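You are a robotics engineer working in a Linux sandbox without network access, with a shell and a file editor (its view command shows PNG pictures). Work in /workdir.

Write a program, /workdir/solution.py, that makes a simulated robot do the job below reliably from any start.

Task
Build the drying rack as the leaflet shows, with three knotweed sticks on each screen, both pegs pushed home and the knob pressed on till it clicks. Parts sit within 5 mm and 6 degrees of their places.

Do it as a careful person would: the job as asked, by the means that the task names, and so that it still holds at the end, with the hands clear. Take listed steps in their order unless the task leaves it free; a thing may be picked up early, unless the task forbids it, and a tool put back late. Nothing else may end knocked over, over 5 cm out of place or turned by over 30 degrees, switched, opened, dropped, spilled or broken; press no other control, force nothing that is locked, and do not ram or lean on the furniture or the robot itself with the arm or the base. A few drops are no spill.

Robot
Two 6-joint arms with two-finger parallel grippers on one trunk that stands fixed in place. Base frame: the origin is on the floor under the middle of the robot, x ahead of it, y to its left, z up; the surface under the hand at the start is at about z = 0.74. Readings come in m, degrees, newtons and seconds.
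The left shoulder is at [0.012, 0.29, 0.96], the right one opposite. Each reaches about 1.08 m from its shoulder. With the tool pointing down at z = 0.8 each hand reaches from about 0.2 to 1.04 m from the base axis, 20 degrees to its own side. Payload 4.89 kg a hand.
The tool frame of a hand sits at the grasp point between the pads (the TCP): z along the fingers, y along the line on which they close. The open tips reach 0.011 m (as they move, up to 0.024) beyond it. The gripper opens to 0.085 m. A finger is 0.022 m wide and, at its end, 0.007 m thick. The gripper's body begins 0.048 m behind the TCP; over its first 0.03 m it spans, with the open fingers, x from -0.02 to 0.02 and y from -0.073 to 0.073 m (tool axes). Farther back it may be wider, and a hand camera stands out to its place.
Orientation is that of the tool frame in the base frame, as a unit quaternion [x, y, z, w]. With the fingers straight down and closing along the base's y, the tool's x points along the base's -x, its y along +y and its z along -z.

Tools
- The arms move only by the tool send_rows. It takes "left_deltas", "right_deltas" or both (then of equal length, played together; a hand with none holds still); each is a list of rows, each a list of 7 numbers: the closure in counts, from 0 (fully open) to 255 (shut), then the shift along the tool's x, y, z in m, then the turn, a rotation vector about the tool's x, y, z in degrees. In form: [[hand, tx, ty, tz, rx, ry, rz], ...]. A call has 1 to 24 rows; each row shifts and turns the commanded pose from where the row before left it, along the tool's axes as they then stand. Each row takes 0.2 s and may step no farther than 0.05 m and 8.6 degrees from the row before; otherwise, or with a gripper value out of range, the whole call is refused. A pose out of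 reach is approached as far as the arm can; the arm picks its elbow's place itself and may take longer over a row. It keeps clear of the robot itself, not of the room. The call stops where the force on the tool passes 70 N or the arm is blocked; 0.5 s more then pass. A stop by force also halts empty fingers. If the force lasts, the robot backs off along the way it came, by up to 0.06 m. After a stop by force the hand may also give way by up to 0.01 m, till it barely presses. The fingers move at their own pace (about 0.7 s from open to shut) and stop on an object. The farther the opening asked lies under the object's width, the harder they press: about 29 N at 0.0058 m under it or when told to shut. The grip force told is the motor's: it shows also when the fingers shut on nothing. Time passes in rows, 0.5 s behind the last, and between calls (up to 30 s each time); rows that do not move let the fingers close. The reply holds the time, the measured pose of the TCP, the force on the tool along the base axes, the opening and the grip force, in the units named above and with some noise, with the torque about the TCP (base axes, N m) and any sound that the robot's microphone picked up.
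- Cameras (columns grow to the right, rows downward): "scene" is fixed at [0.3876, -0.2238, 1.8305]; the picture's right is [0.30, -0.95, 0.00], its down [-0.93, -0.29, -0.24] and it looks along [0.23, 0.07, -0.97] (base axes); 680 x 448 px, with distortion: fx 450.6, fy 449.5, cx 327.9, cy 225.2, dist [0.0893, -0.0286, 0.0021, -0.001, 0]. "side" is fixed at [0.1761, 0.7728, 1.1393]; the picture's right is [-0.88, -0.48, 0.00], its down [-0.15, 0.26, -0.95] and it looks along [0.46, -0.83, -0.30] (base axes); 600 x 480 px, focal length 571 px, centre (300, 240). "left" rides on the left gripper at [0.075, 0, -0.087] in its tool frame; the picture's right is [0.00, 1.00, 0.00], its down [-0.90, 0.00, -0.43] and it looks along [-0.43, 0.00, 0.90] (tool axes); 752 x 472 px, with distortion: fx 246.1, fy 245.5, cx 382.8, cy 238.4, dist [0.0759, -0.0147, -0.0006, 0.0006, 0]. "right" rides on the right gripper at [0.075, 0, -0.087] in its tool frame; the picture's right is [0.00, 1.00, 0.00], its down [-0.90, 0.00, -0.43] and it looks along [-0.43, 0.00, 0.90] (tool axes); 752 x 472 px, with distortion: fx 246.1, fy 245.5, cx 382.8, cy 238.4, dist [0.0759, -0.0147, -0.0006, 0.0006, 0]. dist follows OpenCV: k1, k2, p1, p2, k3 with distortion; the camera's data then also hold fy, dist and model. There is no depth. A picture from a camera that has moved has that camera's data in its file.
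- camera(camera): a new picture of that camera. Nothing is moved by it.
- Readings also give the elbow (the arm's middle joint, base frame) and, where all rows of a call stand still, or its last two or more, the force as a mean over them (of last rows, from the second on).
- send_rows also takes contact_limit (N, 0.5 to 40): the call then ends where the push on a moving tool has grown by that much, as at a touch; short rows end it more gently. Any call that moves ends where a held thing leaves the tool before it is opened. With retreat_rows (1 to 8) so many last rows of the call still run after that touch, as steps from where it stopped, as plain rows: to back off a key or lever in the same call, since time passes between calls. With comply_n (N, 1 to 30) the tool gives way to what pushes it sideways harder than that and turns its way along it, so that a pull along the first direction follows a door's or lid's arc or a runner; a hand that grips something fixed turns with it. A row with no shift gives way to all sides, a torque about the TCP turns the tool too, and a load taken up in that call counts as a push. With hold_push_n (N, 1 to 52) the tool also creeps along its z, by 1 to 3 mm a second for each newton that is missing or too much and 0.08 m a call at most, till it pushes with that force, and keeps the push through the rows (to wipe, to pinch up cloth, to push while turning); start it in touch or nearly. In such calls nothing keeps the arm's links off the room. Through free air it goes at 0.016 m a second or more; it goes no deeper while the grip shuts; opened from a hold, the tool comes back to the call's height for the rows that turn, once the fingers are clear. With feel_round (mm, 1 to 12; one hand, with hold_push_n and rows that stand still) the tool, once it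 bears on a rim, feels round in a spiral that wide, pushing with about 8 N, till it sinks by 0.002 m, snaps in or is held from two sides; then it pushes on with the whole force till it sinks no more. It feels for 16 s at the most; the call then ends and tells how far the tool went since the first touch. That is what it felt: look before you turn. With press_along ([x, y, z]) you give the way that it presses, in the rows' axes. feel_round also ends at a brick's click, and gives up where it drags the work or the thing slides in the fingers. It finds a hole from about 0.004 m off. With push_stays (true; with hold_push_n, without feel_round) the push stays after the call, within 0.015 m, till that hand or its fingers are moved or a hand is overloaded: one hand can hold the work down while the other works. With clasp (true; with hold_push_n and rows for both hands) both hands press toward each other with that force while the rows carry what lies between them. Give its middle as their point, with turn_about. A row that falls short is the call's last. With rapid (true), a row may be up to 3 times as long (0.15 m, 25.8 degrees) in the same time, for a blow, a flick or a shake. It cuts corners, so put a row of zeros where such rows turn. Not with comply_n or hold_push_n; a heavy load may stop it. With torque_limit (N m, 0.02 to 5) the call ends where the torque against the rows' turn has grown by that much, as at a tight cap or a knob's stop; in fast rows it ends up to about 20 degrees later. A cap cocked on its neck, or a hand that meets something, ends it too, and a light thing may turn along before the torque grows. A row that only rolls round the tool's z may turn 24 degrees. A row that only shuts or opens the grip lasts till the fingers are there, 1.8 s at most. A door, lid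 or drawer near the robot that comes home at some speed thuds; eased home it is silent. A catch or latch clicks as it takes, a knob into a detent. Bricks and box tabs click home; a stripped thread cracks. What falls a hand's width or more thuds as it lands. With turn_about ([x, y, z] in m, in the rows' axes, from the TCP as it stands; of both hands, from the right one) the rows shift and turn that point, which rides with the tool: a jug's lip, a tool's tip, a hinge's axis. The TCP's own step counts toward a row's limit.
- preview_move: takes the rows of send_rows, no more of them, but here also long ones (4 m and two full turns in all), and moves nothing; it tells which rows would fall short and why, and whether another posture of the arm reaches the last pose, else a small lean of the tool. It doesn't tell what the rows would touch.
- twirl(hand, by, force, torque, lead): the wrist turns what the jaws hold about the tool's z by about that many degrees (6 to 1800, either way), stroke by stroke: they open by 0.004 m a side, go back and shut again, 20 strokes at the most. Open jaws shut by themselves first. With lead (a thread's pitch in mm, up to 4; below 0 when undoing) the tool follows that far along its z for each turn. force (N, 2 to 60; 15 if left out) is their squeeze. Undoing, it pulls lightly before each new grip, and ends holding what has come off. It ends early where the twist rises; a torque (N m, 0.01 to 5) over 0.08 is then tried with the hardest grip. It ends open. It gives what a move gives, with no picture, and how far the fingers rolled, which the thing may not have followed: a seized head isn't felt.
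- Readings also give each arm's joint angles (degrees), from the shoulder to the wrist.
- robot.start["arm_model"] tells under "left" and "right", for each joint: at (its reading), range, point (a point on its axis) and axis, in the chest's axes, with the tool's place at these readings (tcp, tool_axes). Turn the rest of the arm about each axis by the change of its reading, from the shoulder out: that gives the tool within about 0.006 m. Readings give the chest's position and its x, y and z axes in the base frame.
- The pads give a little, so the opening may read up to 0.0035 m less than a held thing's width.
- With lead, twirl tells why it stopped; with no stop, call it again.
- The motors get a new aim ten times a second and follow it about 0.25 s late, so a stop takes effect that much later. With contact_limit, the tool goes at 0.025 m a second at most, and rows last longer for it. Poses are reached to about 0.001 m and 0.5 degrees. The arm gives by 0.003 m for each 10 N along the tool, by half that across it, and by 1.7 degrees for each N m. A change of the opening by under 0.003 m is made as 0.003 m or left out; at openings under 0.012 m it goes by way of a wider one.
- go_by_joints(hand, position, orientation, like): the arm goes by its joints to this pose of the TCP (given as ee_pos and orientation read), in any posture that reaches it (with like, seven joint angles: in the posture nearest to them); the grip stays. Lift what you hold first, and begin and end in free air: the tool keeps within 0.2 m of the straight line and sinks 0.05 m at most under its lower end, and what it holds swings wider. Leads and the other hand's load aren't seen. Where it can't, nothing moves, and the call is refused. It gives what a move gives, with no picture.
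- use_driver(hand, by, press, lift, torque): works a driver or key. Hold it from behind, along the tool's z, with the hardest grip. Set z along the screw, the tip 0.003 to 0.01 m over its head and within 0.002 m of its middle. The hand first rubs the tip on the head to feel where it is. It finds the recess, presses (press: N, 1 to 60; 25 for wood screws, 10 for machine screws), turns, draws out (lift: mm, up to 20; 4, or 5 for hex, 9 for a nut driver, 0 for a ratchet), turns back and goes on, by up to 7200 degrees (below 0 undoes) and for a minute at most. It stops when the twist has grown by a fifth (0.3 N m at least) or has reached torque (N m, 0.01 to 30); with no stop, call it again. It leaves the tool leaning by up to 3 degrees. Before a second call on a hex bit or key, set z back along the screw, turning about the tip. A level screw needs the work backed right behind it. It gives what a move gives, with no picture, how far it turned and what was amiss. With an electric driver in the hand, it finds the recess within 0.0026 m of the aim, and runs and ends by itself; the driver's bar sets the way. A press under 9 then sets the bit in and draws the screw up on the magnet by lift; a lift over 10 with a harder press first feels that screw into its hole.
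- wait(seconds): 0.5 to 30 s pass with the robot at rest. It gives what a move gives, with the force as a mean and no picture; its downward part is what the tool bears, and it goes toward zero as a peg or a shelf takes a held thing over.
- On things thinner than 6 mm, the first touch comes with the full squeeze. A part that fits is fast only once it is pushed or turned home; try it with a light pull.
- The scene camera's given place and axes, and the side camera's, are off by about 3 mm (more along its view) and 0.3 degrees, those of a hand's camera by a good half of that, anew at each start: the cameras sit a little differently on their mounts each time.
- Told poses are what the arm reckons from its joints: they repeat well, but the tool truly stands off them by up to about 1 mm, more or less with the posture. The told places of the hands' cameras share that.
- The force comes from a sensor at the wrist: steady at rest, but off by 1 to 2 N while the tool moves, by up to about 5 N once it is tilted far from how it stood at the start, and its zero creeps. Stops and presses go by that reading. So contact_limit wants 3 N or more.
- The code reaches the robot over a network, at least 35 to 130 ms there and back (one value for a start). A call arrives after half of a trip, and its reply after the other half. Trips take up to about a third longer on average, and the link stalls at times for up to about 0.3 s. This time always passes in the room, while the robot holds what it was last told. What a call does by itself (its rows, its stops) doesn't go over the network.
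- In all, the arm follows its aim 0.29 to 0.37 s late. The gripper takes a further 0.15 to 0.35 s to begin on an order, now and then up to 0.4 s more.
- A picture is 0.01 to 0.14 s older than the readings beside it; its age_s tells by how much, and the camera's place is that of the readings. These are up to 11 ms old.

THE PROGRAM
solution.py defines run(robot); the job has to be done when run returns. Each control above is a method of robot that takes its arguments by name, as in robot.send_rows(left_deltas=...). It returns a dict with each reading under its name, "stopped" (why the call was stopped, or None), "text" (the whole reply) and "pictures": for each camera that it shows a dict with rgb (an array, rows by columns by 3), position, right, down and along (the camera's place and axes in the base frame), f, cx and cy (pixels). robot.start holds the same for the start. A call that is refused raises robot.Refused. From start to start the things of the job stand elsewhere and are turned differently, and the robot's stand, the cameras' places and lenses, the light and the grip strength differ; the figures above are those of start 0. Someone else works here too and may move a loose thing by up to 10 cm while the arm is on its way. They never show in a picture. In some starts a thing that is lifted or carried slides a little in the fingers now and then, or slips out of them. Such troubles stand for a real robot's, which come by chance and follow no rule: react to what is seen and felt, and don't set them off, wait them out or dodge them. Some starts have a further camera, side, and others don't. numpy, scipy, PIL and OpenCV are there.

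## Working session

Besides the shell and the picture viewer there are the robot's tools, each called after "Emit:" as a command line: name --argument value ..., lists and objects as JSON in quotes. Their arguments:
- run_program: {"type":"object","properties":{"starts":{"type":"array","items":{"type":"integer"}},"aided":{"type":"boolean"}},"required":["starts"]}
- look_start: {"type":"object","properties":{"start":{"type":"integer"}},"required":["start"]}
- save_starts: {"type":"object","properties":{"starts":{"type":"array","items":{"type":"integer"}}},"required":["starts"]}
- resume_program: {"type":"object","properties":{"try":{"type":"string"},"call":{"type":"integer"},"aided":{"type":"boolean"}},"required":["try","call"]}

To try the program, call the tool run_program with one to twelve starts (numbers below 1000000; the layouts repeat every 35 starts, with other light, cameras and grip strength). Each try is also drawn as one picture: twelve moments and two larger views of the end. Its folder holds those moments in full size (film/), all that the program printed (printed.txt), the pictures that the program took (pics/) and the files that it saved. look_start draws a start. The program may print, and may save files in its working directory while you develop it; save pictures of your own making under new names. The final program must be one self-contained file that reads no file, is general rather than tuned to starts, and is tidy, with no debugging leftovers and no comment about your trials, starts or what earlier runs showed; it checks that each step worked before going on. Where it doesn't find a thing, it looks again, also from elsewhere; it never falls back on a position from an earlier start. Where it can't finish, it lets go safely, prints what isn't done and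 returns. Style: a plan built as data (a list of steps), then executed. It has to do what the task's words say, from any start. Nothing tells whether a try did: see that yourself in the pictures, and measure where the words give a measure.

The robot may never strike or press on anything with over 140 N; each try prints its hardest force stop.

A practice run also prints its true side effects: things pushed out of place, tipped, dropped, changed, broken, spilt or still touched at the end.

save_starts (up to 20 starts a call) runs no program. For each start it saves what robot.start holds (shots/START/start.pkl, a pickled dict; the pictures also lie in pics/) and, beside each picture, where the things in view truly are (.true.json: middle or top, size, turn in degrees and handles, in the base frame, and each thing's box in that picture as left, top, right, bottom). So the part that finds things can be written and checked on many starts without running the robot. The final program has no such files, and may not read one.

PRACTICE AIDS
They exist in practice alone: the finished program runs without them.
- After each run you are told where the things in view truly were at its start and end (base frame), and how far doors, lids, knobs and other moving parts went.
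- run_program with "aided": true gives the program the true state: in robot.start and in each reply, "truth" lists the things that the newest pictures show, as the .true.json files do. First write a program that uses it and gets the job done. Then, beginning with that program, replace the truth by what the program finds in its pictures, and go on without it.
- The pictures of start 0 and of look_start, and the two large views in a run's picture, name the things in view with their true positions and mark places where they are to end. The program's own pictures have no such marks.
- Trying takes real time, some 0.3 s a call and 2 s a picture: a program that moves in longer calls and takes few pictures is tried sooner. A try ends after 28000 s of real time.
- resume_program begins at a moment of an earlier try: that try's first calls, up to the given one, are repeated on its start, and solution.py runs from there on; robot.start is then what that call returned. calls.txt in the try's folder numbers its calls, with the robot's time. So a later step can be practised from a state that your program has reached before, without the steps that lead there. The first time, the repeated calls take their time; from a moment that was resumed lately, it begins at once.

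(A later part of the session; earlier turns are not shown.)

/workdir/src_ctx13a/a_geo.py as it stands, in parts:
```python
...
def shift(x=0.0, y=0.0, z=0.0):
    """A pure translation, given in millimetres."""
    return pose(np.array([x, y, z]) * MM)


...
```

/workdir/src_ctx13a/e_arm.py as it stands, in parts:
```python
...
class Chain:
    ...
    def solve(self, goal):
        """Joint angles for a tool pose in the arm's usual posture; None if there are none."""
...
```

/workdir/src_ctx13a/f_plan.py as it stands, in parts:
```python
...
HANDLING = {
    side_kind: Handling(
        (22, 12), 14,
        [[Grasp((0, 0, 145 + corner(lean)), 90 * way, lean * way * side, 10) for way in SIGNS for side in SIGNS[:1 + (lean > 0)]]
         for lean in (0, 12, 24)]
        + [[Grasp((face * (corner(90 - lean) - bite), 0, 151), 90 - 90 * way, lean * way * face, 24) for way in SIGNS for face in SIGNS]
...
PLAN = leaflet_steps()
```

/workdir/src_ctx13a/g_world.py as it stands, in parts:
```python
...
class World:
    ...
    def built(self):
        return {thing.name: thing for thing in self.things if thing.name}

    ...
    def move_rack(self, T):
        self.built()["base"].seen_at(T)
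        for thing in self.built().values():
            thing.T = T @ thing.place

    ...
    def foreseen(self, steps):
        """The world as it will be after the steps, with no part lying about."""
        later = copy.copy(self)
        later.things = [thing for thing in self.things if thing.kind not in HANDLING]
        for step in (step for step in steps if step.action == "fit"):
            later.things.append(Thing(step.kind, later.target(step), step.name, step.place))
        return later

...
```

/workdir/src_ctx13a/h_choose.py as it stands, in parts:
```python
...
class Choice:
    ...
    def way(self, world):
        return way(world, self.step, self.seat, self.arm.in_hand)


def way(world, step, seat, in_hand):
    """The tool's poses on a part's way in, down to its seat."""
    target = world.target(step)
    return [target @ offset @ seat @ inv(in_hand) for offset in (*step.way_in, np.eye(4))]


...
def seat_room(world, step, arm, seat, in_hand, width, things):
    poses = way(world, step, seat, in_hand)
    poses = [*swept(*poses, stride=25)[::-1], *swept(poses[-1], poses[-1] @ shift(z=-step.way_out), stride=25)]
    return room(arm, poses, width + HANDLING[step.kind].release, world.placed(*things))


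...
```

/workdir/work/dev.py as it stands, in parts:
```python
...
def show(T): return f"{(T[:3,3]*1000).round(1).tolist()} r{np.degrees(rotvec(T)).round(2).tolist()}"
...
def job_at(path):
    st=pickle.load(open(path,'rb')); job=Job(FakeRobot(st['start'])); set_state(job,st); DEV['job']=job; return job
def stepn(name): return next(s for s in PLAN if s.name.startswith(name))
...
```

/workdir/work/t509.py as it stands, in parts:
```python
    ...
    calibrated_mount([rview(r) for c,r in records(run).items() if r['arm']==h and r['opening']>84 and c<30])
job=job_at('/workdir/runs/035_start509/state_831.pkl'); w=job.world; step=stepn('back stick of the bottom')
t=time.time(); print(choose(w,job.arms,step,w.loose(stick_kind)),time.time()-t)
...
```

View /workdir/work/m.png

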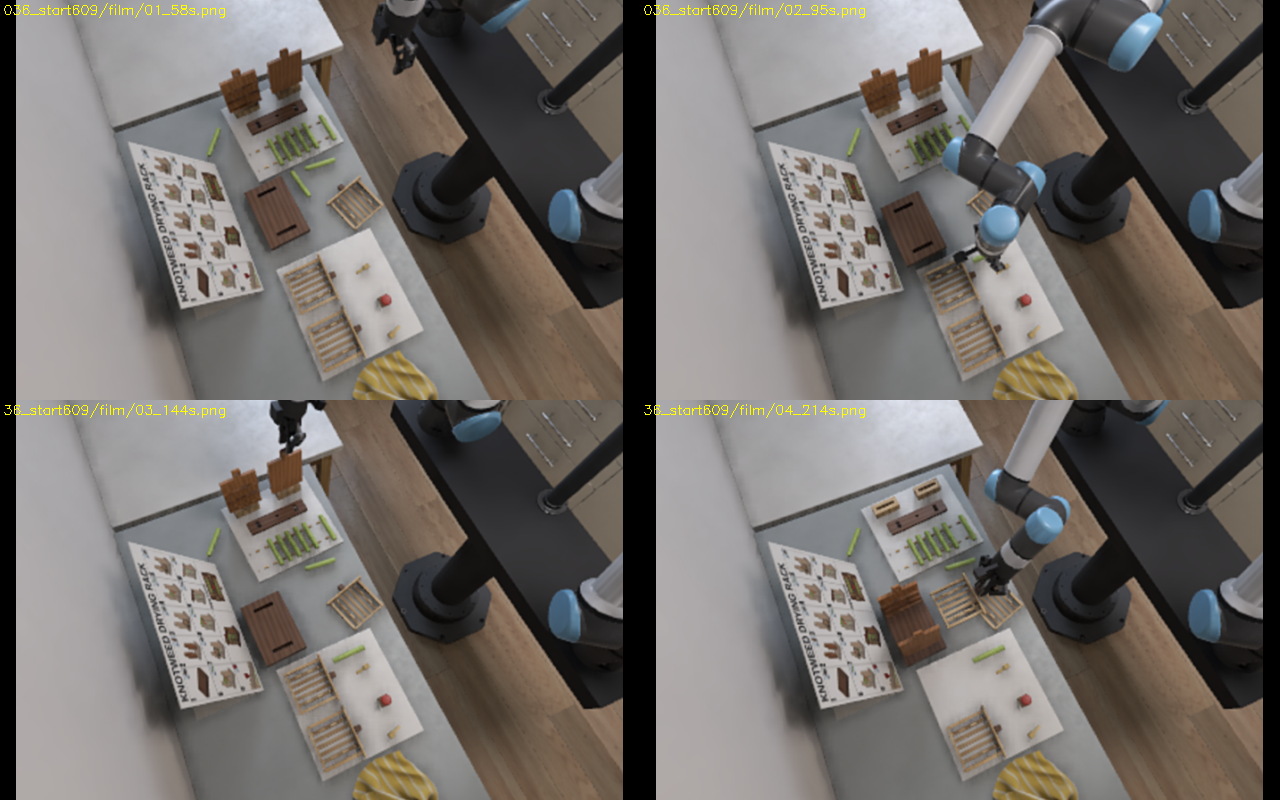

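```bash
cd /workdir && cat work/p1.py && cat src/g_world.py && cat src/e_arm.py
```

```text
exec(open('/workdir/work/dev.py').read())
os.chdir('/tmp')
def note(*a): LOG.append(a)
def teleport(arm,T):
    q=arm.chain.solve(T); r=dict(arm.reply); full=np.array(r[f'{arm.name}_joint angles'],float); full[arm.chain.used]=np.degrees(q)
    r[f'{arm.name}_joint angles']=full; r[f'{arm.name}_ee_pos']=T[:3,3]; r[f'{arm.name}_orientation']=Rotation.from_matrix(T[:3,:3]).as_quat(); arm.reply=r
def opening(arm,w): arm.reply=dict(arm.reply); arm.reply[f'{arm.name}_grip_width']=w/1000
def dump(job,s,tag,**k): pickle.dump(dict(state_of(job),start=pickle.load(open(f'/workdir/work/lay/{s}.pkl','rb'))['start'],**k),open(f'/tmp/{tag}.pkl','wb'))
def play(c):
    t=c.thing; step=c.step; l=LOG[-1]; out.append(f"{c.arm.name[0]}{l[5]}"+{1.4:'',0.3:'~',-1.0:'!'}[l[3]])
    try:
        for a in job.arms:
            if a is not c.arm:
                goal=PARKING[a.name]; who=a
                if apart(a.T,goal)[0]>20: route(a,goal,w.placed())
                teleport(a,goal)
        who=c.arm; opening(c.arm,c.opening); goal=c.taking@shift(z=-HOVER); route(c.arm,goal,w.placed()); teleport(c.arm,shift(z=HOVER)@c.taking)
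        opening(c.arm,c.grasp.width); c.arm.load,c.arm.in_hand=t,inv(c.grasp.hold); W=way(w,step,c.seat,c.arm.in_hand); goal=W[0]
        route(c.arm,W[0],w.placed(t)); teleport(c.arm,W[-1]@shift(z=-step.way_out))
    except Setback as e: out.append(f'[ROUTE {c.arm.load is not None}]'); dump(job,s,f'route_{s}',goal=goal,T=who.T,who=who.name,opening=who.opening)
    c.arm.load=None; t.T=w.target(step)@(c.seat if step.action!='fit' else np.eye(4))
def relay(step,t):
    t1=time.time(); c=choose_relay(w,job.arms,step,t); out.append(f'<relay {t.kind.name} {time.time()-t1:.0f}s'+(show(c.step.place) if c else ' NONE'))
    if c: play(c)
    out.append('>')
def route(*a):
    if next(routes(*a),None) is None: raise Setback("x")
for s in map(int,sys.argv[1:]):
    job=job_at(f'/workdir/work/lay/{s}.pkl'); w=job.world; out=[]; t0=time.time(); LOG=[]
    for t in w.loose(stick_kind):
        if any(gap(STICK,t.T,m.kind.shape,m.T)<-2*MM for m in w.things if m.kind in mat_kinds) and abs(t.T[2,3]-0.748)<0.002: t.T=shift(z=9)@t.T
    for a in job.arms: teleport(a,PARKING[a.name])
    finished=w.foreseen(PLAN)
    for kind,last in {l.kind:l for l in PLAN if l.action=='fit'}.items():
        for t in w.loose(kind) if kind is not side_kind else ():
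            if hemmed_in(finished,job.arms,t) and not hemmed_in(w.foreseen([]),job.arms,t): relay(last,t)
    out.append('|')
    for step in PLAN:
        if step.action=='push home': w.built()[step.name].T=w.target(step); w.built()[step.name].place=step.place
        if step.action!='fit': continue
        things=w.loose(step.kind)
        c=choose(w,job.arms,step,things) if things else None
        for t in things:
            if c is None: relay(step,t); c=choose(w,job.arms,step,[t])
        if c is None:
            if things: dump(job,s,f'no_{s}_{step.name.replace(" ","_")}')
            out.append(f"[{'NO' if things else 'unseen'} {step.name[:12]}]"); t=things[0] if things else Thing(step.kind,np.eye(4))
            if not things: w.things.append(t)
        else: t=c.thing; play(c)
        t.T=w.target(step); t.name,t.place=step.name,step.place
    print(s,' '.join(out),f'{time.time()-t0:.0f}s',flush=True)


# ---------------------------------------------------------------------------
# What is known of the table, and where the arms may go in it
# ---------------------------------------------------------------------------

ROOM_WANTED = (1.4, 0.3, -1.0)
NO_ROOM = -2.5
OFF_OTHER_SHOULDER = 0.38


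@dataclass(eq=False)
class Thing:
    """A thing on the table. Once it is part of the rack it has the name and the place of its step.

    done:    the actions that it has been through
    tried:   the ways in which it has been taken from where it lies
    misfit:  whether it has been found not to sit in its place
    strayed: whether it has been lost from sight, so that it may lie in any way
    """
    kind: Kind
    T: np.ndarray
    name: str = ""
    place: np.ndarray | None = None
    done: set = field(default_factory=set)
    tried: list = field(default_factory=list)
    misfit: bool = False
    strayed: bool = False

    @property
    def placed(self):
        return self.kind.shape, self.T

    @property
    def middle(self):
        return apply(self.T, self.kind.shape.middle)

    @property
    def rise(self):
        """How many millimetres its lowest point is above the mats."""
        return (apply(self.T, self.kind.shape.skeleton)[:, 2].min() - MAT_Z) / MM

    @property
    def raised(self):
        """Whether it lies in the rack or on top of another thing."""
        return self.rise > 4

    @property
    def toppled(self):
        return self.kind is side_kind and self.T[2, 2] < 0.9

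    @property
    def overturned(self):
        return self.kind in (screen_kind, rail_kind) and self.T[2, 2] < 0

    def near(self, T):
        return np.linalg.norm(apply(T, self.kind.shape.middle) - self.middle) < 0.01

    def fills(self, T):
        """Whether it takes up much the same space as it would at pose T."""
        shape = self.kind.shape
        return shape.distances(apply(inv(T) @ self.T, shape.skeleton)).min(1).max() < 6 * MM

    def seen_at(self, T):
        """What is known of a thing no longer holds once it has been moved."""
        if not self.near(T):
            self.tried, self.done, self.misfit = [], set(), False
        self.T = T

    def come_loose(self):
        self.name, self.done, self.misfit, self.strayed = "", set(), True, True


def level(T):
    """The base's pose, standing flat on the table."""
    return pose((*T[:2, 3], TABLE_Z - BASE.low[2])) @ turn(Z, heading(T[:, 0]))


def facing(T):
    """The pose of an empty base, with the long side that is nearer the robot as its front."""
    return level(T if T[:2, 1] @ (1, -0.6) > 0 else T @ HALF_TURN)


class World:
    def __init__(self):
        self.things = []
        self.fixtures = [(TABLE, pose((0, 0, TABLE_Z)))]

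    def placed(self, *without):
        return [thing.placed for thing in self.things if thing not in without] + self.fixtures

    def loose(self, kind):
        return [thing for thing in self.things if thing.kind is kind and not thing.name]

    def built(self):
        return {thing.name: thing for thing in self.things if thing.name}

    def count(self, kind):
        return sum(thing.kind is kind for thing in self.things)

    def tall(self, *without):
        return [thing.placed for thing in self.things if thing not in without
                and (thing.kind in (side_kind, leaflet_kind) or thing.name not in ("", "base"))]

    def holders(self):
        return [T for shape, T in self.fixtures if shape is SIDE_HOLDER]

    def ledges(self):
        """Where a dropped part may have come to rest above the table: the rise in millimetres, and the area."""
        tops = {side_kind: SIDE_HEIGHT, screen_kind: 6, rail_kind: 12}
        rises = {28 + thing.place[2, 3] / MM + tops[thing.kind] for thing in self.built().values() if thing.kind in tops}
        return [(14, WORK_AREA), (28, WORK_AREA), *((rise, around(self.built()["base"].middle, 0.16)) for rise in rises)]

    def add(self, thing):
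        """A side that stands up has its holder under it, and one of the mats bears the cleats for the sticks."""
        kind, T = thing.kind, thing.T
        if kind is side_kind and not thing.toppled and len(self.holders()) < 2 and not any(map(thing.near, self.holders())):
            self.fixtures.append((SIDE_HOLDER, T))
        if kind is mat_kinds[1]:
            self.fixtures.append((CLEATS, T))
        if kind is base_kind:
            thing.name, thing.place, thing.T = "base", np.eye(4), facing(T)
        self.things.append(thing)

    def move_rack(self, T):
        self.built()["base"].seen_at(T)
        for thing in self.built().values():
            thing.T = T @ thing.place

    def in_rack(self, thing):
        middle = apply(inv(self.built()["base"].T), thing.middle)
        return middle[2] > 0 and np.abs(middle[:2]).max() < 0.13

    def spread(self):
        """The frame amid the two mats and the half sizes of the area that they span: there the table is sure to be."""
        mats = [thing for thing in self.things if thing.kind in mat_kinds]
        if len(mats) < 2:
            return pose((*self.built()["base"].middle[:2], MAT_Z)), np.array([0.145, 0.2])
        return pose((*(mats[0].middle + mats[1].middle)[:2] / 2, MAT_Z), mats[0].T[:3, :3]), np.array([0.145, 0.42])

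    def keeps_over_table(self, points):
        """Whether a way comes no nearer the table's front and ends than it must."""
        frame, size = self.spread()
        x, y, _ = apply(inv(frame), np.array(points)).T
        beyond = np.maximum(-x - size[0], np.abs(y) - size[1])
        return beyond.max() < max(-0.05, beyond[0], beyond[-1]) + 0.015

    def foreseen(self, steps):
        """The world as it will be after the steps, with no part lying about."""
        later = copy.copy(self)
        later.things = [thing for thing in self.things if thing.kind not in HANDLING]
        for step in (step for step in steps if step.action == "fit"):
            later.things.append(Thing(step.kind, later.target(step), step.name, step.place))
        return later

    def target(self, step):
        """Where a step's part is to end, as its hosts stand now; without hosts its place is in the robot's frame."""
        hosts = [self.built()[name] for name in step.hosts]
        poses = [host.T @ inv(host.place) @ step.place for host in hosts] or [step.place]
        return between(poses[0], poses[-1], 0.5)


def clearance(shapes, T, obstacles, enough):
    return min((gap(shape, T, other, U, enough) for shape in shapes for other, U in obstacles), default=enough)


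def arm_clearance(arm, q, tool, obstacles):
    bones = arm.chain.bones(q)
    least = np.linalg.norm(tool[:3, 3] - arm.chain.points[0] * (1, -1, 1)) - OFF_OTHER_SHOULDER
    for shape, T in obstacles:
        if apply(T, shape.middle)[2] + shape.radius > bones[:, 2].min() - 0.08:
            least = min(least, shape.distances(apply(inv(T), bones)).min() - 0.05)
    return least


def room(arm, poses, opening, obstacles):
    """How freely the hand passes through the poses, in millimetres.

    Bulkier links need more room than the tips, and a joint near its end counts as a millimetre for each degree.
    """
    tips, body = hand_shapes(round(opening))
    least = (max(ROOM_WANTED) + 0.1) * MM
    for T in poses:
        q = arm.chain.solve(T)
        if q is None or least < NO_ROOM * MM:
            return -np.inf
        least = min(least, clearance([tips], T, obstacles, least), clearance([body], T, obstacles, least + 3 * MM) - 3 * MM,
                    arm_clearance(arm, q, T, obstacles) - 3 * MM, (arm.chain.slack(q) - 4.5) * MM)
    return least / MM


def detours(start, goal):
    """Lists of poses to go by: none, then ever higher ones, then ones nearer the robot."""
    yield []
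    top = max(start[2, 3], goal[2, 3])
    rng = np.random.default_rng(0)
    tries = [(rise, np.zeros(3)) for rise in (0, 0.03, 0.06, 0.1, 0.15, 0.2)]
    tries += [(rng.uniform(0, 0.2), rng.uniform((-0.25, -0.15, 0), (0.02, 0.15, 0.15))) for _ in range(60)]
    for rise, aside in tries:
        up, over = (pose((0, 0, top + rise - T[2, 3])) @ T for T in (start, goal))
        if not aside.any():
            yield from ([up], [over], [up, over])
        else:
            yield [up, pose(aside) @ between(up, over, 0.5), over]
            yield [pose(aside) @ start, pose(aside) @ goal]


def routes(arm, goal, obstacles):
    """Lists of poses that take the hand and its load to the goal through free air, by way of the joints."""
    bodies = [(shape, np.eye(4)) for shape in arm.shapes] + ([(arm.load.kind.shape, arm.in_hand)] if arm.load else [])

    def free(q, enough):
        T = arm.chain.forward(q)[0]
        return min(arm_clearance(arm, q, T, obstacles) + 0.01,
                   *(clearance([shape], T @ inside, obstacles, enough) for shape, inside in bodies))

    first, last = arm.chain.solve(arm.T), arm.chain.solve(goal)
    if last is None:
        raise Setback("a pose is out of reach")
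    first = arm.joints if first is None else first
    ends = [(T[:3, 3], free(q, 0.025) - MM) for T, q in ((arm.T, first), (goal, last))]
    for margin, pace in ((0.025, 2), (0.012, 2), (0.0045, 1)):
        for stops in detours(arm.T, goal):
            corners = [first, *map(arm.chain.solve, stops), last]
            if any(q is None for q in corners):
                continue
            path = []
            for a, b in zip(corners, corners[1:]):
                distance, angle = apart(arm.chain.forward(a)[0], arm.chain.forward(b)[0])
                count = int(max(distance / 20, angle / 3.5, np.degrees(np.abs(b - a).max()) / 3.5)) + 1
                path += list(np.linspace(a, b, 2 * (count // 2) + 3)[1:])
            poses = [arm.chain.forward(q)[0] for q in path]
            needs = [min(margin, *(spare + 0.15 * np.linalg.norm(T[:3, 3] - end) for end, spare in ends)) for T in poses]
            order = sorted(range(len(path)), key=lambda k: k % 4)
            if all(free(path[k], needs[k] + MM) >= needs[k] for k in order):
                yield [*poses[pace - 1:-1:pace], goal]


# ---------------------------------------------------------------------------
# An arm: kinematics, moves, grip and camera
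# ---------------------------------------------------------------------------

WRIST_RANGE = (14, 166)


class Setback(Exception):
    """An attempt went wrong in a way that a new attempt may put right."""


class Chain:
    """The joints of one arm, from the robot's own model of it. Angles here are in radians."""

    def __init__(self, start, name, tool):
        model = start["arm_model"][name]
        chest = pose(start["chest position"], np.array(start["chest axes"]).T)
        self.used = [k for k, axis in enumerate(model["axis"]) if np.any(axis)]
        self.points = apply(chest, np.array(model["point"])[self.used])
        self.axes = unit(np.array(model["axis"])[self.used] @ chest[:3, :3].T)
        self.home = np.radians(model["at"])[self.used]
        self.limits = np.array(model["range"])[self.used]
        self.limits[4] = WRIST_RANGE
        self.tool = tool

    def forward(self, q):
        """The tool's pose, and a point and the direction of each joint's axis."""
        T, points, axes = np.eye(4), [], []
        for point, axis, angle in zip(self.points, self.axes, q - self.home):
            points.append(apply(T, point))
            axes.append(T[:3, :3] @ axis)
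            R = cv2.Rodrigues(axis * angle)[0]
            T = T @ pose(point - R @ point, R)
        return T @ self.tool, np.array(points), np.array(axes)

    def solve(self, goal):
        """Joint angles for a tool pose in the arm's usual posture; None if there are none."""
        q = self.home.copy()
        swing = heading(goal[:3, 3] - self.points[0]) - heading(self.tool[:3, 3] - self.points[0])
        q[0] += np.radians(swing) * self.axes[0, 2]
        T, _, axes = self.forward(q)
        q[-1] += rotvec(goal @ inv(T)) @ axes[-1]
        for _ in range(15):
            T, points, axes = self.forward(q)
            error = np.r_[goal[:3, 3] - T[:3, 3], rotvec(goal @ inv(T))]
            if np.abs(error).max() < 1e-4:
                q[-1] = (q[-1] + np.pi) % (2 * np.pi) - np.pi
                return q if self.slack(q) > 1.5 else None
            J = np.vstack([np.cross(axes, T[:3, 3] - points).T, axes.T])
            step = np.linalg.solve(J.T @ J + 1e-5 * np.eye(6), J.T @ error)
            q += step * min(1, 0.5 / np.abs(step).max())
        return None

    def slack(self, q):
        """The degrees that are left to the nearest end of a joint's range."""
        return ((self.limits - np.degrees(q)[:, None]) * [-1, 1]).min()

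    def bones(self, q):
        """Centres of balls, 0.05 m in radius, that cover the forearm and the wrist."""
        T, points, axes = self.forward(q)
        wrist = points[-1] - 0.1 * T[:3, 2]
        corners = [points[2], points[3], points[4], wrist, (wrist + points[-1]) / 2]
        return np.vstack([np.linspace(a, b, int(np.linalg.norm(b - a) / 0.03) + 2) for a, b in zip(corners, corners[1:])])


EFFORT = np.array([0.04, 0.02, 0.02, 0.01, 0.01, 0.03])
HOVER = 50


class Arm:
    """One arm with its hand.

    aim:      the pose that it is taken to be told; the readings scatter about it and keep it true
    load:     the thing that it holds, at the pose `in_hand` and with the opening `held_at`
    way_back: the poses by which a load leaves its work; an empty hand backs off by `depth` millimetres
    """

    def __init__(self, robot, name):
        self.robot, self.name = robot, name
        self.reply = robot.start
        self.chain = Chain(robot.start, name, self.T)
        self.aim = self.T
        self.asked = FULL_OPENING
        self.mount = None
        self.load, self.in_hand, self.held_at = None, np.eye(4), 0.0
        self.way_back, self.depth = [], 0
        self.clicks = 0

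    def reading(self, what):
        return np.array(self.reply[f"{self.name}_{what}"], float)

    @property
    def T(self):
        return pose(self.reading("ee_pos"), Rotation.from_quat(self.reading("orientation")).as_matrix())

    @property
    def joints(self):
        return np.radians(self.reading("joint angles"))[self.chain.used]

    @property
    def opening(self):
        return float(self.reading("grip_width")) / MM

    @property
    def shapes(self):
        return hand_shapes(round(self.opening))

    def holds(self):
        return self.load is not None and self.opening > self.held_at - 3

    def effort(self, *postures):
        """Roughly the seconds that it takes to go through the postures."""
        return sum(np.degrees(np.abs(b - a)) @ EFFORT for a, b in zip((self.joints, *postures), postures))

    def rows(self, twists):
        closure = int(round(np.clip(255 * (1 - self.asked / FULL_OPENING), 0, 255)))
        return {f"{self.name}_deltas": [[closure, *map(float, t[:3]), *map(float, np.degrees(t[3:]))] for t in twists]}

    def can_follow(self, poses):
        """Asks the robot, which also knows its own body, whether the poses are within reach."""
        stops = [self.aim, *poses[::-1 - len(poses) // 24][::-1]]
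        reply = self.robot.preview_move(**self.rows(map(twist_between, stops, stops[1:])))
        note("  preview", reply["text"][:300]) if "short" in reply["text"] or not DEV.setdefault("pv", 0) else None; DEV["pv"] = 1  # dev
        return "short by" not in reply["text"]

    def send(self, twists, **options):
        """Sends rows; tells why they were cut short, or None."""
        goal = reduce(nudged, twists, self.aim)
        self.reply = self.robot.send_rows(**self.rows(twists), **options)
        log_move(self, twists, options, goal)  # dev
        distance, angle = apart(goal, self.T)
        self.aim = between(goal, self.T, 0.35 if distance < 1.5 and angle < 0.7 else 1)
        self.clicks += any(sound in self.reply["text"] for sound in ("click", "snap"))
        if self.load and not self.holds():
            raise Setback(f"the {self.load.kind.name} has slipped out of the fingers")
        return self.reply["stopped"] or ("out of reach" if "out of reach" in self.reply["text"] else None)

    def move(self, *poses, stride=40, **options):
        """Straight moves through the poses."""
        stops = swept(self.aim, *poses, stride=stride)[1:]
        for first in range(0, len(stops), 24):
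            chunk = [self.aim, *stops[first:first + 24]]
            stopped = self.send(list(map(twist_between, chunk, chunk[1:])), **options)
            if stopped:
                return stopped
        return None

    def advance(self, goal):
        """Brings the empty fingers to a pose along their own direction, the last of the way gently."""
        self.depth = HOVER
        self.move(goal @ shift(z=-25))
        self.move(goal, contact_limit=6)
        if apart(self.T, goal)[0] > 2:
            raise Setback("the fingers met something on their way")

    def grip(self, opening):
        if opening != self.asked:
            self.asked = opening
            self.send([np.zeros(6)])

    def look(self):
        """A new picture from this hand, placed by the tool's pose and the camera's true mount."""
        view = View(self.robot.camera(camera=self.name)["pictures"][self.name])
        log_view(self, view)  # dev
        view.T = self.T @ (CAMERA_MOUNT if self.mount is None else self.mount)
        view.blockers = [(shape, self.T) for shape in self.shapes]
        return view
```

```bash
cd /workdir && cat src/i_look.py && cat work/dev.py src/z_dev.py
```

```text
# ---------------------------------------------------------------------------
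# Getting about and looking
# ---------------------------------------------------------------------------

DOWN = turn(Y, 180)
PARKING = {"left": pose((0.36, 0.62, 1.10)) @ DOWN, "right": pose((0.36, -0.70, 1.10)) @ DOWN}
STATIONS = {"left": ((0.44, 0.32), (0.74, 0.32), (0.70, 0.03)),
            "right": ((0.42, -0.60), (0.74, -0.58), (0.76, -0.26), (0.44, -0.18))}
STATION_CHANGES = (((0, 0, 0), 0), ((0.07, 0.08, 0.03), 60), ((-0.05, -0.07, -0.02), -60))
RACK_SHIFTS = sorted(itertools.product(range(-90, 91, 30), repeat=2), key=np.linalg.norm)
UNSEEN = (TABLE, pose((0, 0, 1.0)))
SURVEYED = (side_kind, base_kind, leaflet_kind, *mat_kinds, rail_kind, screen_kind, stick_kind, knob_kind, holder_kind, peg_kind)
NEEDED = (base_kind, leaflet_kind, *HANDLING)


class Scout:
    """Moves the arms through free air and keeps the picture of the world up to date."""

    def __init__(self, robot):
        self.arms = [Arm(robot, name) for name in ("left", "right")]
        self.world = World()
        self.surveys = 0
        self.stale = True
        self.refuted = {kind: [] for kind in SURVEYED}

    def travel(self, arm, goal):
        for other in self.arms:
            if other is not arm:
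                self.park(other)
        self.go(arm, goal)

    def park(self, arm):
        if apart(arm.T, PARKING[arm.name])[0] > 20:
            self.go(arm, PARKING[arm.name])

    def go(self, arm, goal):
        obstacles = self.world.placed(arm.load) + ([] if self.surveys else [UNSEEN])
        obstacles += [(shape, other.T) for other in self.arms if other is not arm for shape in other.shapes]
        safer, any_way = itertools.tee(itertools.islice(routes(arm, goal, obstacles), 12))
        safer = (path for path in safer if self.world.keeps_over_table(
            [apply(T @ arm.in_hand, arm.load.kind.shape.middle) for T in (arm.T, *path)]))
        path = next(filter(arm.can_follow, itertools.chain(safer if arm.load else (), any_way)), None)
        if path is None:
            raise Setback("no free way was found")
        stopped = arm.move(*path, stride=45)
        if stopped:
            self.stale = True
            raise Setback(f"stopped on the way ({stopped})")

    def loads(self):
        return [arm.load for arm in self.arms if arm.load]

    def lose(self, thing):
        self.world.things.remove(thing)
        self.stale = True

    def missing(self, kinds):
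        return [kind for kind in kinds if self.world.count(kind) < kind.count]

    def survey(self):
        """Looks over the whole table, each time from other places, and brings the world up to date."""
        offset, swing = STATION_CHANGES[self.surveys % len(STATION_CHANGES)]
        views = []
        for arm in self.arms:
            own, spots = [], list(STATIONS[arm.name])
            if self.world.built() and arm is self.arms[-1]:
                spots.append(self.world.built()["base"].middle[:2] - 0.7 * np.array(offset[:2]))
            for x, y in spots:
                station = pose(np.add((x, y, 1.08), offset)) @ turn(Z, swing) @ DOWN
                if not self.surveys or room(arm, [station], FULL_OPENING, self.world.placed()) > 0:
                    with suppress(Setback):
                        self.travel(arm, station)
                        arm.grip(FULL_OPENING)
                        own.append(arm.look())
            if arm.mount is None and own:
                arm.mount = calibrated_mount(own)
                for view in own:
                    view.T = view.T @ inv(CAMERA_MOUNT) @ arm.mount
            views += own
        self.surveys += 1
        if not views:
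            raise Setback("no hand can look over the table")
        self.review(views)
        self.discover(views)
        self.stale = False

    def review(self, views):
        """Refits the rack and the loose parts, and forgets those that are no longer there."""
        world, finder = self.world, Finder(views, self.world.tall())
        if world.built() and not self.find_rack(finder.clearest(*world.built()["base"].placed)) and len(world.built()) == 1:
            self.lose(world.built()["base"])
        for thing in list(world.things):
            if thing.kind in HANDLING and thing in world.loose(thing.kind):
                result = self.locate(thing, finder.clearest(*thing.placed))
                if not result.believed and result.count > 30:
                    self.lose(thing)

    def discover(self, views):
        """Searches for what is missing; after the first survey also where a dropped part may have got to."""
        world = self.world
        for kind in self.missing(SURVEYED):
            wanted, strayed = kind.count - world.count(kind), self.surveys > 1 and kind in HANDLING
            found = self.search(views, kind, [rest for rest in kind.rests if not rest.fallen], WORK_AREA)
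            if strayed and sum(result.clear for result in found) < wanted:
                found += self.search(views, kind, [rest for rest in kind.rests if rest.fallen], WORK_AREA)
                for rise, area in world.ledges():
                    found += self.search(views, kind, [rest.raised(rise) for rest in kind.rests if not rest.fixed], area)
                found += self.search_places(views, kind)
            for result in distinct(kind.shape, found, world.placed())[:wanted]:
                note("found", kind.name, brief(result))  # dev
                world.add(Thing(kind, result.T, strayed=strayed))

    def search(self, views, kind, rests, area, *ignored):
        wanted = kind.count - self.world.count(kind) if not ignored else 1
        finder = Finder(views, self.world.tall(*ignored), area)
        return finder.find(kind, rests, self.world.placed(*ignored), wanted, self.refuted[kind])

    def search_places(self, views, kind):
        """Clear sightings of parts in places of the rack that were taken to be empty."""
        world, finder = self.world, Finder(views, self.world.tall())
        for step in PLAN:
            if step.kind is kind and step.name not in world.built() and set(step.hosts) <= set(world.built()):
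                T = world.target(step)
                result = judge(kind, T, finder.clearest(kind.shape, T), world.placed(), 0.4 * np.array(step.leeway), T)
                note("in place?", step.name, brief(result, T))  # dev
                if result.clear:
                    yield result

    def face(self, thing):
        """Brings the nearer hand's camera before a thing; gives that arm."""
        arm = min(self.arms, key=lambda arm: np.linalg.norm(arm.chain.points[0] - thing.middle))
        self.travel(arm, vantage(self.world, arm, thing))
        return arm

    def inspect(self, thing):
        self.sight_loose(thing, [self.face(thing).look()])

    def refit(self, thing, views, doubt, frame=None, start=None):
        others = self.world.placed(thing, *self.loads())
        result = judge(thing.kind, thing.T if start is None else start, views, others, doubt, frame)
        note("refit", thing.name or thing.kind.name, brief(result, thing.T))  # dev
        return result

    def locate(self, thing, views):
        """Refits a loose thing and searches round about: it may be the other way round, or have been moved."""
        kind, middle = thing.kind, pose(thing.middle)
        rests = [rest.raised(thing.rise) if thing.raised else rest for rest in kind.rests if thing.strayed or not rest.fallen]
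        result = likeliest([self.refit(thing, views, (2.5, 2.5, 2, 1.5, 1.5, 3)),
                            self.refit(thing, views, (8, 8, 6 if thing.raised else 2, 3, 3, 8)),
                            self.refit(thing, views, (8, 8, 2, 1.5, 1.5, 3), start=middle @ HALF_TURN @ inv(middle) @ thing.T),
                            *self.search(views, kind, rests, around(thing.middle, 0.2), thing)])
        note("located", brief(result, thing.T))  # dev
        if result.believed:
            if kind is rail_kind and thing.strayed:
                result.T = self.way_up(thing, result.T, views)
            if apart(result.T, thing.T)[1] > 90 and kind in (stick_kind, rail_kind):
                result.T = result.T @ HALF_TURN
            for double in self.world.loose(kind):
                if double is not thing and double.near(result.T):
                    self.lose(double)
            thing.seen_at(settled(kind, result, views, self.world.placed(thing)).T)
            note("settled", brief(Fit(thing.T), result.T))  # dev
        return result

    def way_up(self, rail, T, views):
        """The rail's pose with the right face up: only the knob's hole tells its two faces apart."""
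        upright = T if T[2, 2] > 0 else T @ RAIL_OVER
        hole = fit_hole(RAIL_HOLE, upright @ shift(z=12), views, self.world.placed(rail))
        note("way up", brief(hole))  # dev
        overturned = hole.edges < 0.3 if hole.count > 12 else rail.overturned
        return upright @ RAIL_OVER if overturned else upright

    def sight_loose(self, thing, views):
        if not self.locate(thing, views).believed:
            self.refuted[thing.kind].append(thing.middle)
            self.lose(thing)
            raise Setback(f"the {thing.kind.name} is not where it was")

    def find_rack(self, views):
        """Fits the rack's frame as one body standing on the table, and searches round about if it shows poorly.

        Tells whether it is where the world now has it, as far as the views show.
        """
        world, base = self.world, self.world.built()["base"]
        frame = [base, *(thing for thing in world.built().values() if thing.kind in (side_kind, rail_kind))]
        others, plain = world.placed(*frame, *self.loads()), 0.33 if frame[1:] else 0.45
        world.move_rack(level(base.T))

        def fitted(offset, doubt):
            return fit([(thing.kind.shape, shift(*offset) @ thing.T) for thing in frame], views, others, doubt)

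        best = fitted((0, 0), (2, 2, 0.4, 0.1, 0.1, 1))
        note("rack", brief(best, base.T))  # dev
        if best.count < 50:
            return True
        for offset in RACK_SHIFTS if best.edges < plain else ():
            other = fitted(offset, (8, 8, 0.4, 0.1, 0.1, 4))
            if other.edges > max(best.edges + 0.1, 0.36) and other.count > 90:
                best = other
                note("rack search", brief(best, base.T))  # dev
            if best.edges > 0.5:
                break
        if best.edges > 0.25:
            world.move_rack(level(best.T))
        return best.edges > 0.25 or best.count < 100

    def sight_rack(self, view, hosts):
        """Refits the rack as a whole, then the parts that are to take the next one."""
        if not self.find_rack([view]):
            self.stale = True
            raise Setback("the rack is not where it was")
        built = self.world.built()
        for host in (built[name] for name in hosts if name != "base"):
            result = self.refit(host, [view], HANDLING[host.kind].play, host.T)
            if result.believed:
                host.T = result.T

    def sight_hole(self, view, step):
        """Shifts a step's host till its hole is where the view shows it."""
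        host, target = self.world.built()[step.hosts[0]], self.world.target(step)
        hole = fit_hole(step.hole, target, [view], [])
        note("hole", brief(hole, target))  # dev
        if hole.edges > 0.45:
            host.T = hole.T @ inv(target) @ host.T

    def sight_load(self, arm, view, doubt):
        """Finds how the part sits in the fingers: it can swing between the pads, and slide the way its weight pulls."""
        thing = arm.load
        thing.T = arm.T @ arm.in_hand
        pads = arm.T @ shift(z=tip_depth(arm.opening) - 8) @ turn(Y, heading(-arm.T[2, [2, 0]]))
        across, askew = thing.kind.shape.radius / MM / 25, HANDLING[thing.kind].askew
        result = likeliest(self.refit(thing, [view], (min(loose, across), 0.3, loose, skew, loose, skew), pads)
                           for loose, skew in ((doubt, 0.3), (2.5, askew), (7, askew)))
        if result.believed:
            note("load", (twist_between(arm.T @ arm.in_hand, result.T) / np.repeat([MM, np.radians(1)], 3)).round(1), round(result.edges, 2))  # dev
            thing.T, arm.in_hand = result.T, inv(arm.T) @ result.T
        view.blockers.append(thing.placed)
import sys,json,glob,time,pickle,os
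for _f in sorted(glob.glob('/workdir/'+os.environ.get('SRC','src')+'/*.py')): exec(compile(open(_f).read(),_f,'exec'))
np.set_printoptions(precision=3,suppress=True,linewidth=170)
def load(f,opening=85):
    f=f.replace('.png','').replace('.json','')
    d=json.load(open(f+'.json')); d['rgb']=cv2.imread(f+'.png')[:,:,::-1]; v=View(d); v.name=f
    if 'left' in f or 'right' in f: v.blockers=[(sh,v.T@inv(CAMERA_MOUNT)) for sh in hand_shapes(opening)]
    return v
def truth(s):
    T={}
    for c in ['scene','left','right','side']:
        try: d=json.load(open(f'/workdir/shots/{s}/pics/000_{c}.true.json'))
        except: continue
        for t in d['things']: T[(t['name'],tuple(t['centre']))]=t
    return list(T.values())
def img(v): return np.clip(255*(v.rgb/255)**0.8,0,255).astype(np.uint8)[:,:,::-1].copy()
def draw(shape,T,views,others=(),tile=400,pad=15,text=""):
    ims=[]
    for v in views:
        o=Outline(shape,T,v,others,3,saturation)
        if not len(o.local): continue
        lo=o.pixels.min(0)-pad; hi=o.pixels.max(0)+pad; s=tile/(hi-lo).max()
        A=np.array([[s,0,-lo[0]*s],[0,s,-lo[1]*s]])
        im=cv2.warpAffine(img(v),A,(tile,tile),flags=cv2.INTER_CUBIC)
        for p,b in zip((o.pixels-lo)*s,o.bare): cv2.circle(im,(int(p[0]*8),int(p[1]*8)),7,(255,0,0) if b else (0,255,255),-1,cv2.LINE_AA,3)
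        cv2.putText(im,text,(3,14),0,0.45,(0,0,255),1)
        ims.append(im)
    return ims
def tiles(ims,cols,out='/workdir/work/m.png'):
    ims=ims+[0*ims[0]]*(-len(ims)%cols)
    cv2.imwrite(out,np.vstack([np.hstack(ims[i:i+cols]) for i in range(0,len(ims),cols)]))
def survey(s): return [load(f) for f in sorted(glob.glob(f'/workdir/runs/007_start{s}/pics/*.png')) if 'scene' not in f and 'side' not in f and '000_' not in f]
def calib(V):
    for h in ('left','right'):
        W=[v for v in V if h in v.name]
        if W:
            m=calibrated_mount(W)
            for v in W: v.T=v.T@inv(CAMERA_MOUNT)@m
    return V
def records(run):
    out=[]
    with open(f'/workdir/runs/{run}/views.pkl','rb') as f:
        while True:
            try: out.append(pickle.load(f))
            except EOFError: break
    pics=sorted((p for p in glob.glob(f'/workdir/runs/{run}/pics/*.png') if '/000_' not in p and ('left' in p or 'right' in p)),key=lambda p:int(p.split('/')[-1].split('_')[0]))
    pics=pics[len(pics)-len(out):]
    for r,p in zip(out,pics):
        r['file']=p
    return {r['call']:r for r in out}
def rview(r):
    v=load(r['file']); a=r['arms'][r['arm']=='right']
    v.told=v.T
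    v.T=r['T']@(CAMERA_MOUNT if a['mount'] is None else a['mount']); v.blockers=[(s,r['T']) for s in hand_shapes(round(r['opening']))]
    return v
def rworld(r):
    w=World(); w.things=[Thing(KINDS[k],T,n,p) for k,T,n,p in r['things']]; w.fixtures+=[(SIDE_HOLDER,T) for T in r['fixtures']]+[(CLEATS,t.T) for t in w.things if t.kind is mat_kinds[1]]
    return w
def show(T): return f"{(T[:3,3]*1000).round(1).tolist()} r{np.degrees(rotvec(T)).round(2).tolist()}"
def overlay(v,placed,box=None,scale=3,others=()):
    im=img(v)
    if box is None: box=(0,0,*v.size)
    x0,y0,x1,y1=box
    im=cv2.resize(im[y0:y1,x0:x1],None,fx=scale,fy=scale,interpolation=cv2.INTER_CUBIC)
    for k,(s,T) in enumerate(placed):
        o=Outline(s,T,v,[*others,*placed[:k],*placed[k+1:]],3,saturation)
        for p,b in zip((o.pixels+0.5-(x0,y0))*scale-0.5,o.bare): cv2.circle(im,(int(p[0]*8),int(p[1]*8)),7,(255,0,0) if b else (0,255,255),-1,cv2.LINE_AA,3)
    return im
class FakeRobot:
    Refused=KeyError
    def __init__(s,start): s.start=start
def job_at(path):
    st=pickle.load(open(path,'rb')); job=Job(FakeRobot(st['start'])); set_state(job,st); DEV['job']=job; return job
def stepn(name): return next(s for s in PLAN if s.name.startswith(name))
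def layout_views(s):
    if s<12: return calib(survey(s))
    run=glob.glob(f'/workdir/runs/0[12][90]_start{s}')[0].split('/')[-1]
    arms=pickle.load(open(f'/workdir/work/lay/{s}.pkl','rb'))['arms']; V=[]
    for r in records(run).values():
        r['arms']=arms; V.append(rview(r))
    return V


# ---- dev harness (not in the final build) ----
import os, pickle, time, json, traceback
_LOG = None
_CALLS = [0]
_T0 = time.time()
DEV = {}


class DevEnd(BaseException):
    pass


np.set_printoptions(precision=3, suppress=True, linewidth=200, legacy="1.25")
KINDS = [side_kind, leaflet_kind, *mat_kinds, base_kind, rail_kind, screen_kind, stick_kind, knob_kind, holder_kind, peg_kind]


def note(*a):
    global _LOG
    if _LOG is None:
        _LOG = open("log.txt", "w")
    print(f"[{_CALLS[0]}]", *a, file=_LOG, flush=True)


def brief(r, old=None):
    s = f"e{r.edges:.2f} c{r.colour:.2f} n{r.count} at {(r.T[:3, 3] * 1000).round(1).tolist()} h{heading(r.T[:, 0]):.1f}"
    if old is not None:
        s += f" d{((r.T[:3, 3] - old[:3, 3]) * 1000).round(1).tolist()} r{np.degrees(rotvec(r.T @ inv(old))).round(1).tolist()}"
    return s


def log_move(arm, rows, options, goal):
    r = arm.reply
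    sound = [l for l in r["text"].splitlines() if any(w in l.lower() for w in ("sound", "click", "thud", "heard", "fell", "short"))]
    e = (arm.T[:3, 3] - goal[:3, 3]) * 1000
    note("  mv", arm.name[0], len(rows), options or "", "t", r["time_s"], (arm.T[:3, 3] * 1000).round(1).tolist(), "err", e.round(1).tolist(), round(apart(arm.T, goal)[1], 2),
         "F", arm.reading("force").tolist(), "w", round(arm.opening, 1), "M", arm.reading("moment").tolist(), "STOP " + r["stopped"][:90] if r["stopped"] else "")
    extra = [l for l in r["text"].splitlines() if not l.startswith(("time_s", "left_", "right_", "chest", "stopped in row")) and "joints allow" not in l]
    if extra:
        note("  TEXT", *extra)


def log_view(arm, view):
    told = view.T @ inv(CAMERA_MOUNT)
    note("  pic", arm.name[0], "told-tool", ((told[:3, 3] - arm.T[:3, 3]) * 1000).round(2).tolist(), round(apart(told, arm.T)[1], 2))
    job = DEV["job"]
    with open("views.pkl", "ab") as f:
        pickle.dump(dict(call=_CALLS[0], arm=arm.name, T=arm.T, opening=arm.opening, **state_of(job)), f)


def state_of(job):
    w = job.world
    return dict(things=[(KINDS.index(t.kind), t.T, t.name, t.place) for t in w.things], fixtures=w.holders(),
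                done=[set(t.done) for t in w.things], surveys=job.surveys, arms=[dict(asked=a.asked, mount=a.mount, in_hand=a.in_hand,
                                                load=w.things.index(a.load) if a.load in w.things else None) for a in job.arms])


def set_state(job, s):
    w = job.world
    w.things = [Thing(KINDS[k], T, name, place) for k, T, name, place in s["things"]]
    w.fixtures[1:] = [(SIDE_HOLDER, T) for T in s["fixtures"]] + [(CLEATS, t.T) for t in w.things if t.kind is mat_kinds[1]]
    job.surveys = s["surveys"]
    job.stale = False
    for t, done in zip(w.things, s.get("done") or [{"fit", "make room round"} if t.name and len(w.built()) > 1 else set() for t in w.things]):
        t.done = set(done)
    for a, d in zip(job.arms, s["arms"]):
        a.asked, a.mount, a.in_hand = d["asked"], d["mount"], d["in_hand"]
        a.load = None if d["load"] is None else w.things[d["load"]]


def flip_on_purpose(job, kind):
    """Turns a part upside down by a reversed handover, then forgets it."""
    g = globals()
    H, keep = HANDLING[kind], (lying, good_places)
    flipped = pose(rotation=kind.rests[1].poses[0][:3, :3])
    HANDLING[kind] = replace(H, passes=tuple((t, a) for a, t in H.passes))
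    g["lying"] = lambda shape, rotation=None, on=0: keep[0](shape, flipped, on)
    g["good_places"] = lambda w, a, s, t, lie: free_places(w, t, lie)
    try:
        for thing in job.world.loose(kind):
            try:
                choose_turnover(job.world, job.arms, PLAN[1], thing)
            except Setback:
                continue
            note("FLIP ON PURPOSE", kind.name)
            job.set_in(job.turn_over(PLAN[1], thing))
            job.lose(thing)
            break
    except Setback as e:
        note("FLIP FAILED", e)
        job.back_off()
    HANDLING[kind], (g["lying"], g["good_places"]) = H, keep


def checkpoint(job, step):
    if DEV.get("flip") and step is PLAN[int(DEV.get("flipat", 1))] and int(os.getcwd().split("start")[-1]) % int(DEV.get("flipmod", 1)) == 0:
        for name in DEV.pop("flip").split(","):
            flip_on_purpose(job, {"screen": screen_kind, "rail": rail_kind}[name])
        if DEV.get("script2"):
            exec(open(DEV["script2"]).read(), dict(globals(), job=job))
    note("STEP", step, "cpu %.0f real %.0f" % (time.process_time(), time.time() - _T0))
    pickle.dump(dict(state_of(job), start=DEV["start"]), open(f"state_{_CALLS[0]}.pkl", "wb"))
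    if DEV.get("until") == str(step) or time.time() - _T0 > 3000:
        raise DevEnd


def restore(job):
    DEV["job"] = job
    if "resume" in DEV:
        set_state(job, DEV["resume"])
    return "resume" in DEV


class Counting:
    def __init__(self, robot):
        self._r, self.start, self.Refused = robot, dict(robot.start), robot.Refused

    def __getattr__(self, name):
        def call(*a, **k):
            _CALLS[0] += 1
            return getattr(self._r, name)(*a, **k)
        return call


_run = run


def install_drops():
    """Opens the fingers on purpose at some moments of some carries."""
    start = int(os.getcwd().split("start")[-1])
    rng = np.random.default_rng(start)
    fits = [s for s in PLAN if s.action == "fit"]
    names = DEV["drops"].split(",")
    names = [names[k] for k in rng.permutation(len(names))[:int(DEV.get("ndrops", 3))]]
    plan = {}
    for name in names:
        steps = [s for s in fits if s.kind.name == name and s not in plan]
        plan[steps[rng.integers(len(steps))]] = (rng.choice(["lift", "travel", "travel", "travel", "travel", "near"]), rng.uniform(0.1, 1))
    note("DROPS", [(str(s), p) for s, p in plan.items()])
    send, seen = Arm.send, Counter()

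    def dropping(self, twists, **options):
        job = DEV["job"]
        step = job.carrying.step if job.carrying and self.load else None
        if step in plan and np.any(twists):
            phase, share = plan[step]
            seen[step] += 1
            now = "lift" if seen[step] == 1 else "near" if options else "travel"
            if now == phase or now == "near":
                del plan[step]
                k = max(1, int(share * len(twists)))
                if len(twists) < 4:
                    twists, k = [t / 4 for t in twists for _ in range(4)], max(1, int(share * 4 * len(twists)))
                asked = self.asked
                rows = self.rows(twists[:k + 1])[f"{self.name}_deltas"][:24]
                for row in rows[max(k - 1, 0):]:
                    row[0] = max(0, row[0] - 30)
                self.reply = self.robot.send_rows(**{f"{self.name}_deltas": rows})
                self.aim = self.T
                note("DROP", step, phase, round(share, 2), (self.T[:3, 3] * 1000).round().tolist(), "thud" if "thud" in self.reply["text"] else "")
                return send(self, [np.zeros(6)] * 6) or send(self, [np.zeros(6)])
        return send(self, twists, **options)
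    Arm.send = dropping


def run(robot):
    robot = Counting(robot)
    if os.path.exists("/workdir/work/dev.json"):
        DEV.update(json.load(open("/workdir/work/dev.json")))
    if DEV.get("state"):
        DEV["resume"] = pickle.load(open(DEV["state"], "rb"))
        _CALLS[0] = int(DEV["state"].split("_")[-1][:-4])
        first = DEV["resume"]["start"]
        now = dict(robot.start)
        _init = Arm.__init__

        def init(self, r, name):
            r.start = first
            _init(self, r, name)
            self.reply = now
            self.aim = self.T
        Arm.__init__ = init
        DEV["start"] = first
    else:
        DEV["start"] = {k: v for k, v in robot.start.items() if k != "pictures"}
    if DEV.get("flipmod") and int(os.getcwd().split("start")[-1]) % int(DEV["flipmod"]) == 0:
        DEV["flip"] = DEV["flip"].split(",")[int(os.getcwd().split("start")[-1]) // int(DEV["flipmod"]) % len(DEV["flip"].split(","))]
    elif DEV.get("drops"):
        install_drops()
    try:
        if DEV.get("script"):
            exec(open(DEV["script"]).read(), dict(globals(), robot=robot))
        else:
            _run(robot)
    except DevEnd:
        pass
    except Exception:
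        note(traceback.format_exc())
        print(traceback.format_exc()[-300:])
    note("END cpu %.0f real %.0f" % (time.process_time(), time.time() - _T0))
```

```bash
cd /workdir && cat > work/q1.py <<'E'
exec(open('/workdir/work/dev.py').read())
os.chdir('/tmp')
def note(*a): pass
job=job_at('/workdir/work/lay/14.pkl'); w=job.world
b=w.built()['base']; lf=[t for t in w.things if t.kind is leaflet_kind][0]
print(show(b.T),show(lf.T), show(inv(b.T)@lf.T))
w.move_rack(shift(28,40)@b.T)
print(show(inv(b.T)@lf.T))
step=stepn('back stick of the bottom')
later=w.foreseen(PLAN[:PLAN.index(step)])
nol=copy.copy(later); nol.things=[t for t in later.things if t.kind is not leaflet_kind]
for name,ww in (('with',later),('without',nol)):
  for arm in job.arms:
    for g in HANDLING[stick_kind].grasps[:8]:
        g=g[0]
        r=[seat_room(ww,step,arm,s,inv(g.hold),g.width,()) for s in step.seats]
        k=int(np.argmax(r))
        print(name,arm.name,g.tips,g.lean,k,round(r[k],1), [arm.chain.solve(T) is not None for T in way(ww,step,step.seats[0],inv(g.hold))])
E
time python work/q1.py; sed -n 1,400p src/b_shapes.py | grep -n -i -A12 "leaflet\|def hand_shapes" | head -90
```

```text
[819.1, -26.1, 771.9] r[0.13, 0.21, -86.49] [935.8, -43.6, 744.8] r[0.09, 0.15, -0.24] [24.7, 115.5, -26.9] r[-0.17, -0.02, 86.25]
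[62.9, 85.1, -26.8] r[-0.17, -0.02, 86.25]
with left (15, 0, -4.0) 0 0 -inf [False, False, False]
with left (2, 0, -4.0) 0 0 -inf [False, False, True]
with left (36, 0, -4.0) 0 0 -inf [False, False, False]
with left (-20, 0, -4.0) 0 0 -inf [False, True, True]
with left (12, 0, -4.6861085796986055) -12 0 -inf [False, True, True]
with left (0, 0, -4.854102848838318) 15 0 -inf [False, False, False]
with left (12, 0, -5.394640263744308) -25 0 -inf [True, True, True]
with left (0, 0, -5.549256157193439) 28 0 -inf [False, False, False]
with right (15, 0, -4.0) 0 0 -inf [False, False, False]
with right (2, 0, -4.0) 0 0 -inf [False, False, False]
with right (36, 0, -4.0) 0 0 -inf [False, True, True]
with right (-20, 0, -4.0) 0 0 -inf [False, False, False]
with right (12, 0, -4.6861085796986055) -12 0 -inf [False, False, False]
with right (0, 0, -4.854102848838318) 15 0 -inf [False, True, True]
with right (12, 0, -5.394640263744308) -25 0 -inf [False, False, False]
with right (0, 0, -5.549256157193439) 28 0 -inf [True, True, True]
without left (15, 0, -4.0) 0 0 -inf [False, False, False]
without left (2, 0, -4.0) 0 0 -inf [False, False, True]
without left (36, 0, -4.0) 0 0 -inf [False, False, False]
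without left (-20, 0, -4.0) 0 0 -inf [False, True, True]
without left (12, 0, -4.6861085796986055) -12 0 -inf [False, True, True]
without left (0, 0, -4.854102848838318) 15 0 -inf [False, False, False]
without left (12, 0, -5.394640263744308) -25 0 -inf [True, True, True]
without left (0, 0, -5.549256157193439) 28 0 -inf [False, False, False]
without right (15, 0, -4.0) 0 0 -inf [False, False, False]
without right (2, 0, -4.0) 0 0 -inf [False, False, False]
without right (36, 0, -4.0) 0 0 -inf [False, True, True]
without right (-20, 0, -4.0) 0 0 -inf [False, False, False]
without right (12, 0, -4.6861085796986055) -12 0 -inf [False, False, False]
without right (0, 0, -4.854102848838318) 15 0 -inf [False, True, True]
without right (12, 0, -5.394640263744308) -25 0 -inf [False, False, False]
without right (0, 0, -5.549256157193439) 28 0 -inf [True, True, True]
54:LEAFLET = Shape([apply(turn(Y, 30), box((0, 2), 210, (0, 300)))], 8, plain=True)
55-TABLE = Shape([box(2000, 2000, (-100, 0))], 2000, plain=True)
56-CLEATS = Shape([box(6.5, 2.75, 3) + (31 * k - 0.8, y, 7.5) for k in np.arange(-4.5, 5) for y in (50.25, 110.75)], plain=True)
57-MATS = [Shape([box(150, half, 4.5)], 8, plain=True) for half in (153, 143.5)]
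58-
59-CAMERA_MOUNT = pose((0.075, 0, -0.087), np.array([[0, 1, 0], [-0.9031, 0, -0.4294], [-0.4294, 0, 0.9031]]).T)
60-FULL_OPENING = 85.2
61-
62-
63-def tip_depth(opening):
64-    """How far the fingertips reach beyond the TCP; the pads swing on a link."""
65-    return np.sqrt(57.5 ** 2 - (opening / 2 - 5.6) ** 2) - 33.0
66-
--
73:def hand_shapes(opening):
74-    """The fingertips and the rest of the hand, in the tool's frame."""
75-    inner, tip = opening / 2, tip_depth(opening)
76-    swing = 0.8 * (1 - opening / FULL_OPENING) - 0.12
77-    knuckle = (30.6 + 31.7 * np.cos(swing), -83.5 + 31.7 * np.sin(swing))
78-    pivot, heel = (inner + 7.5, tip - 44.5), (inner + 25.5, tip - 51)
79-
80-    def joints(half_width, *centres):
81-        return np.vstack([lathe((6.5, -half_width), (6.5, half_width), sides=8)[:, [2, 0, 1]] + (0, *c) for c in centres])
82-
83-    def prism(half_width, *corners):
84-        return np.array([(x, y, z) for x, z in corners for y in span(half_width)])
85-
real	0m5.927s
user	0m6.086s
sys	0m0.107s
```

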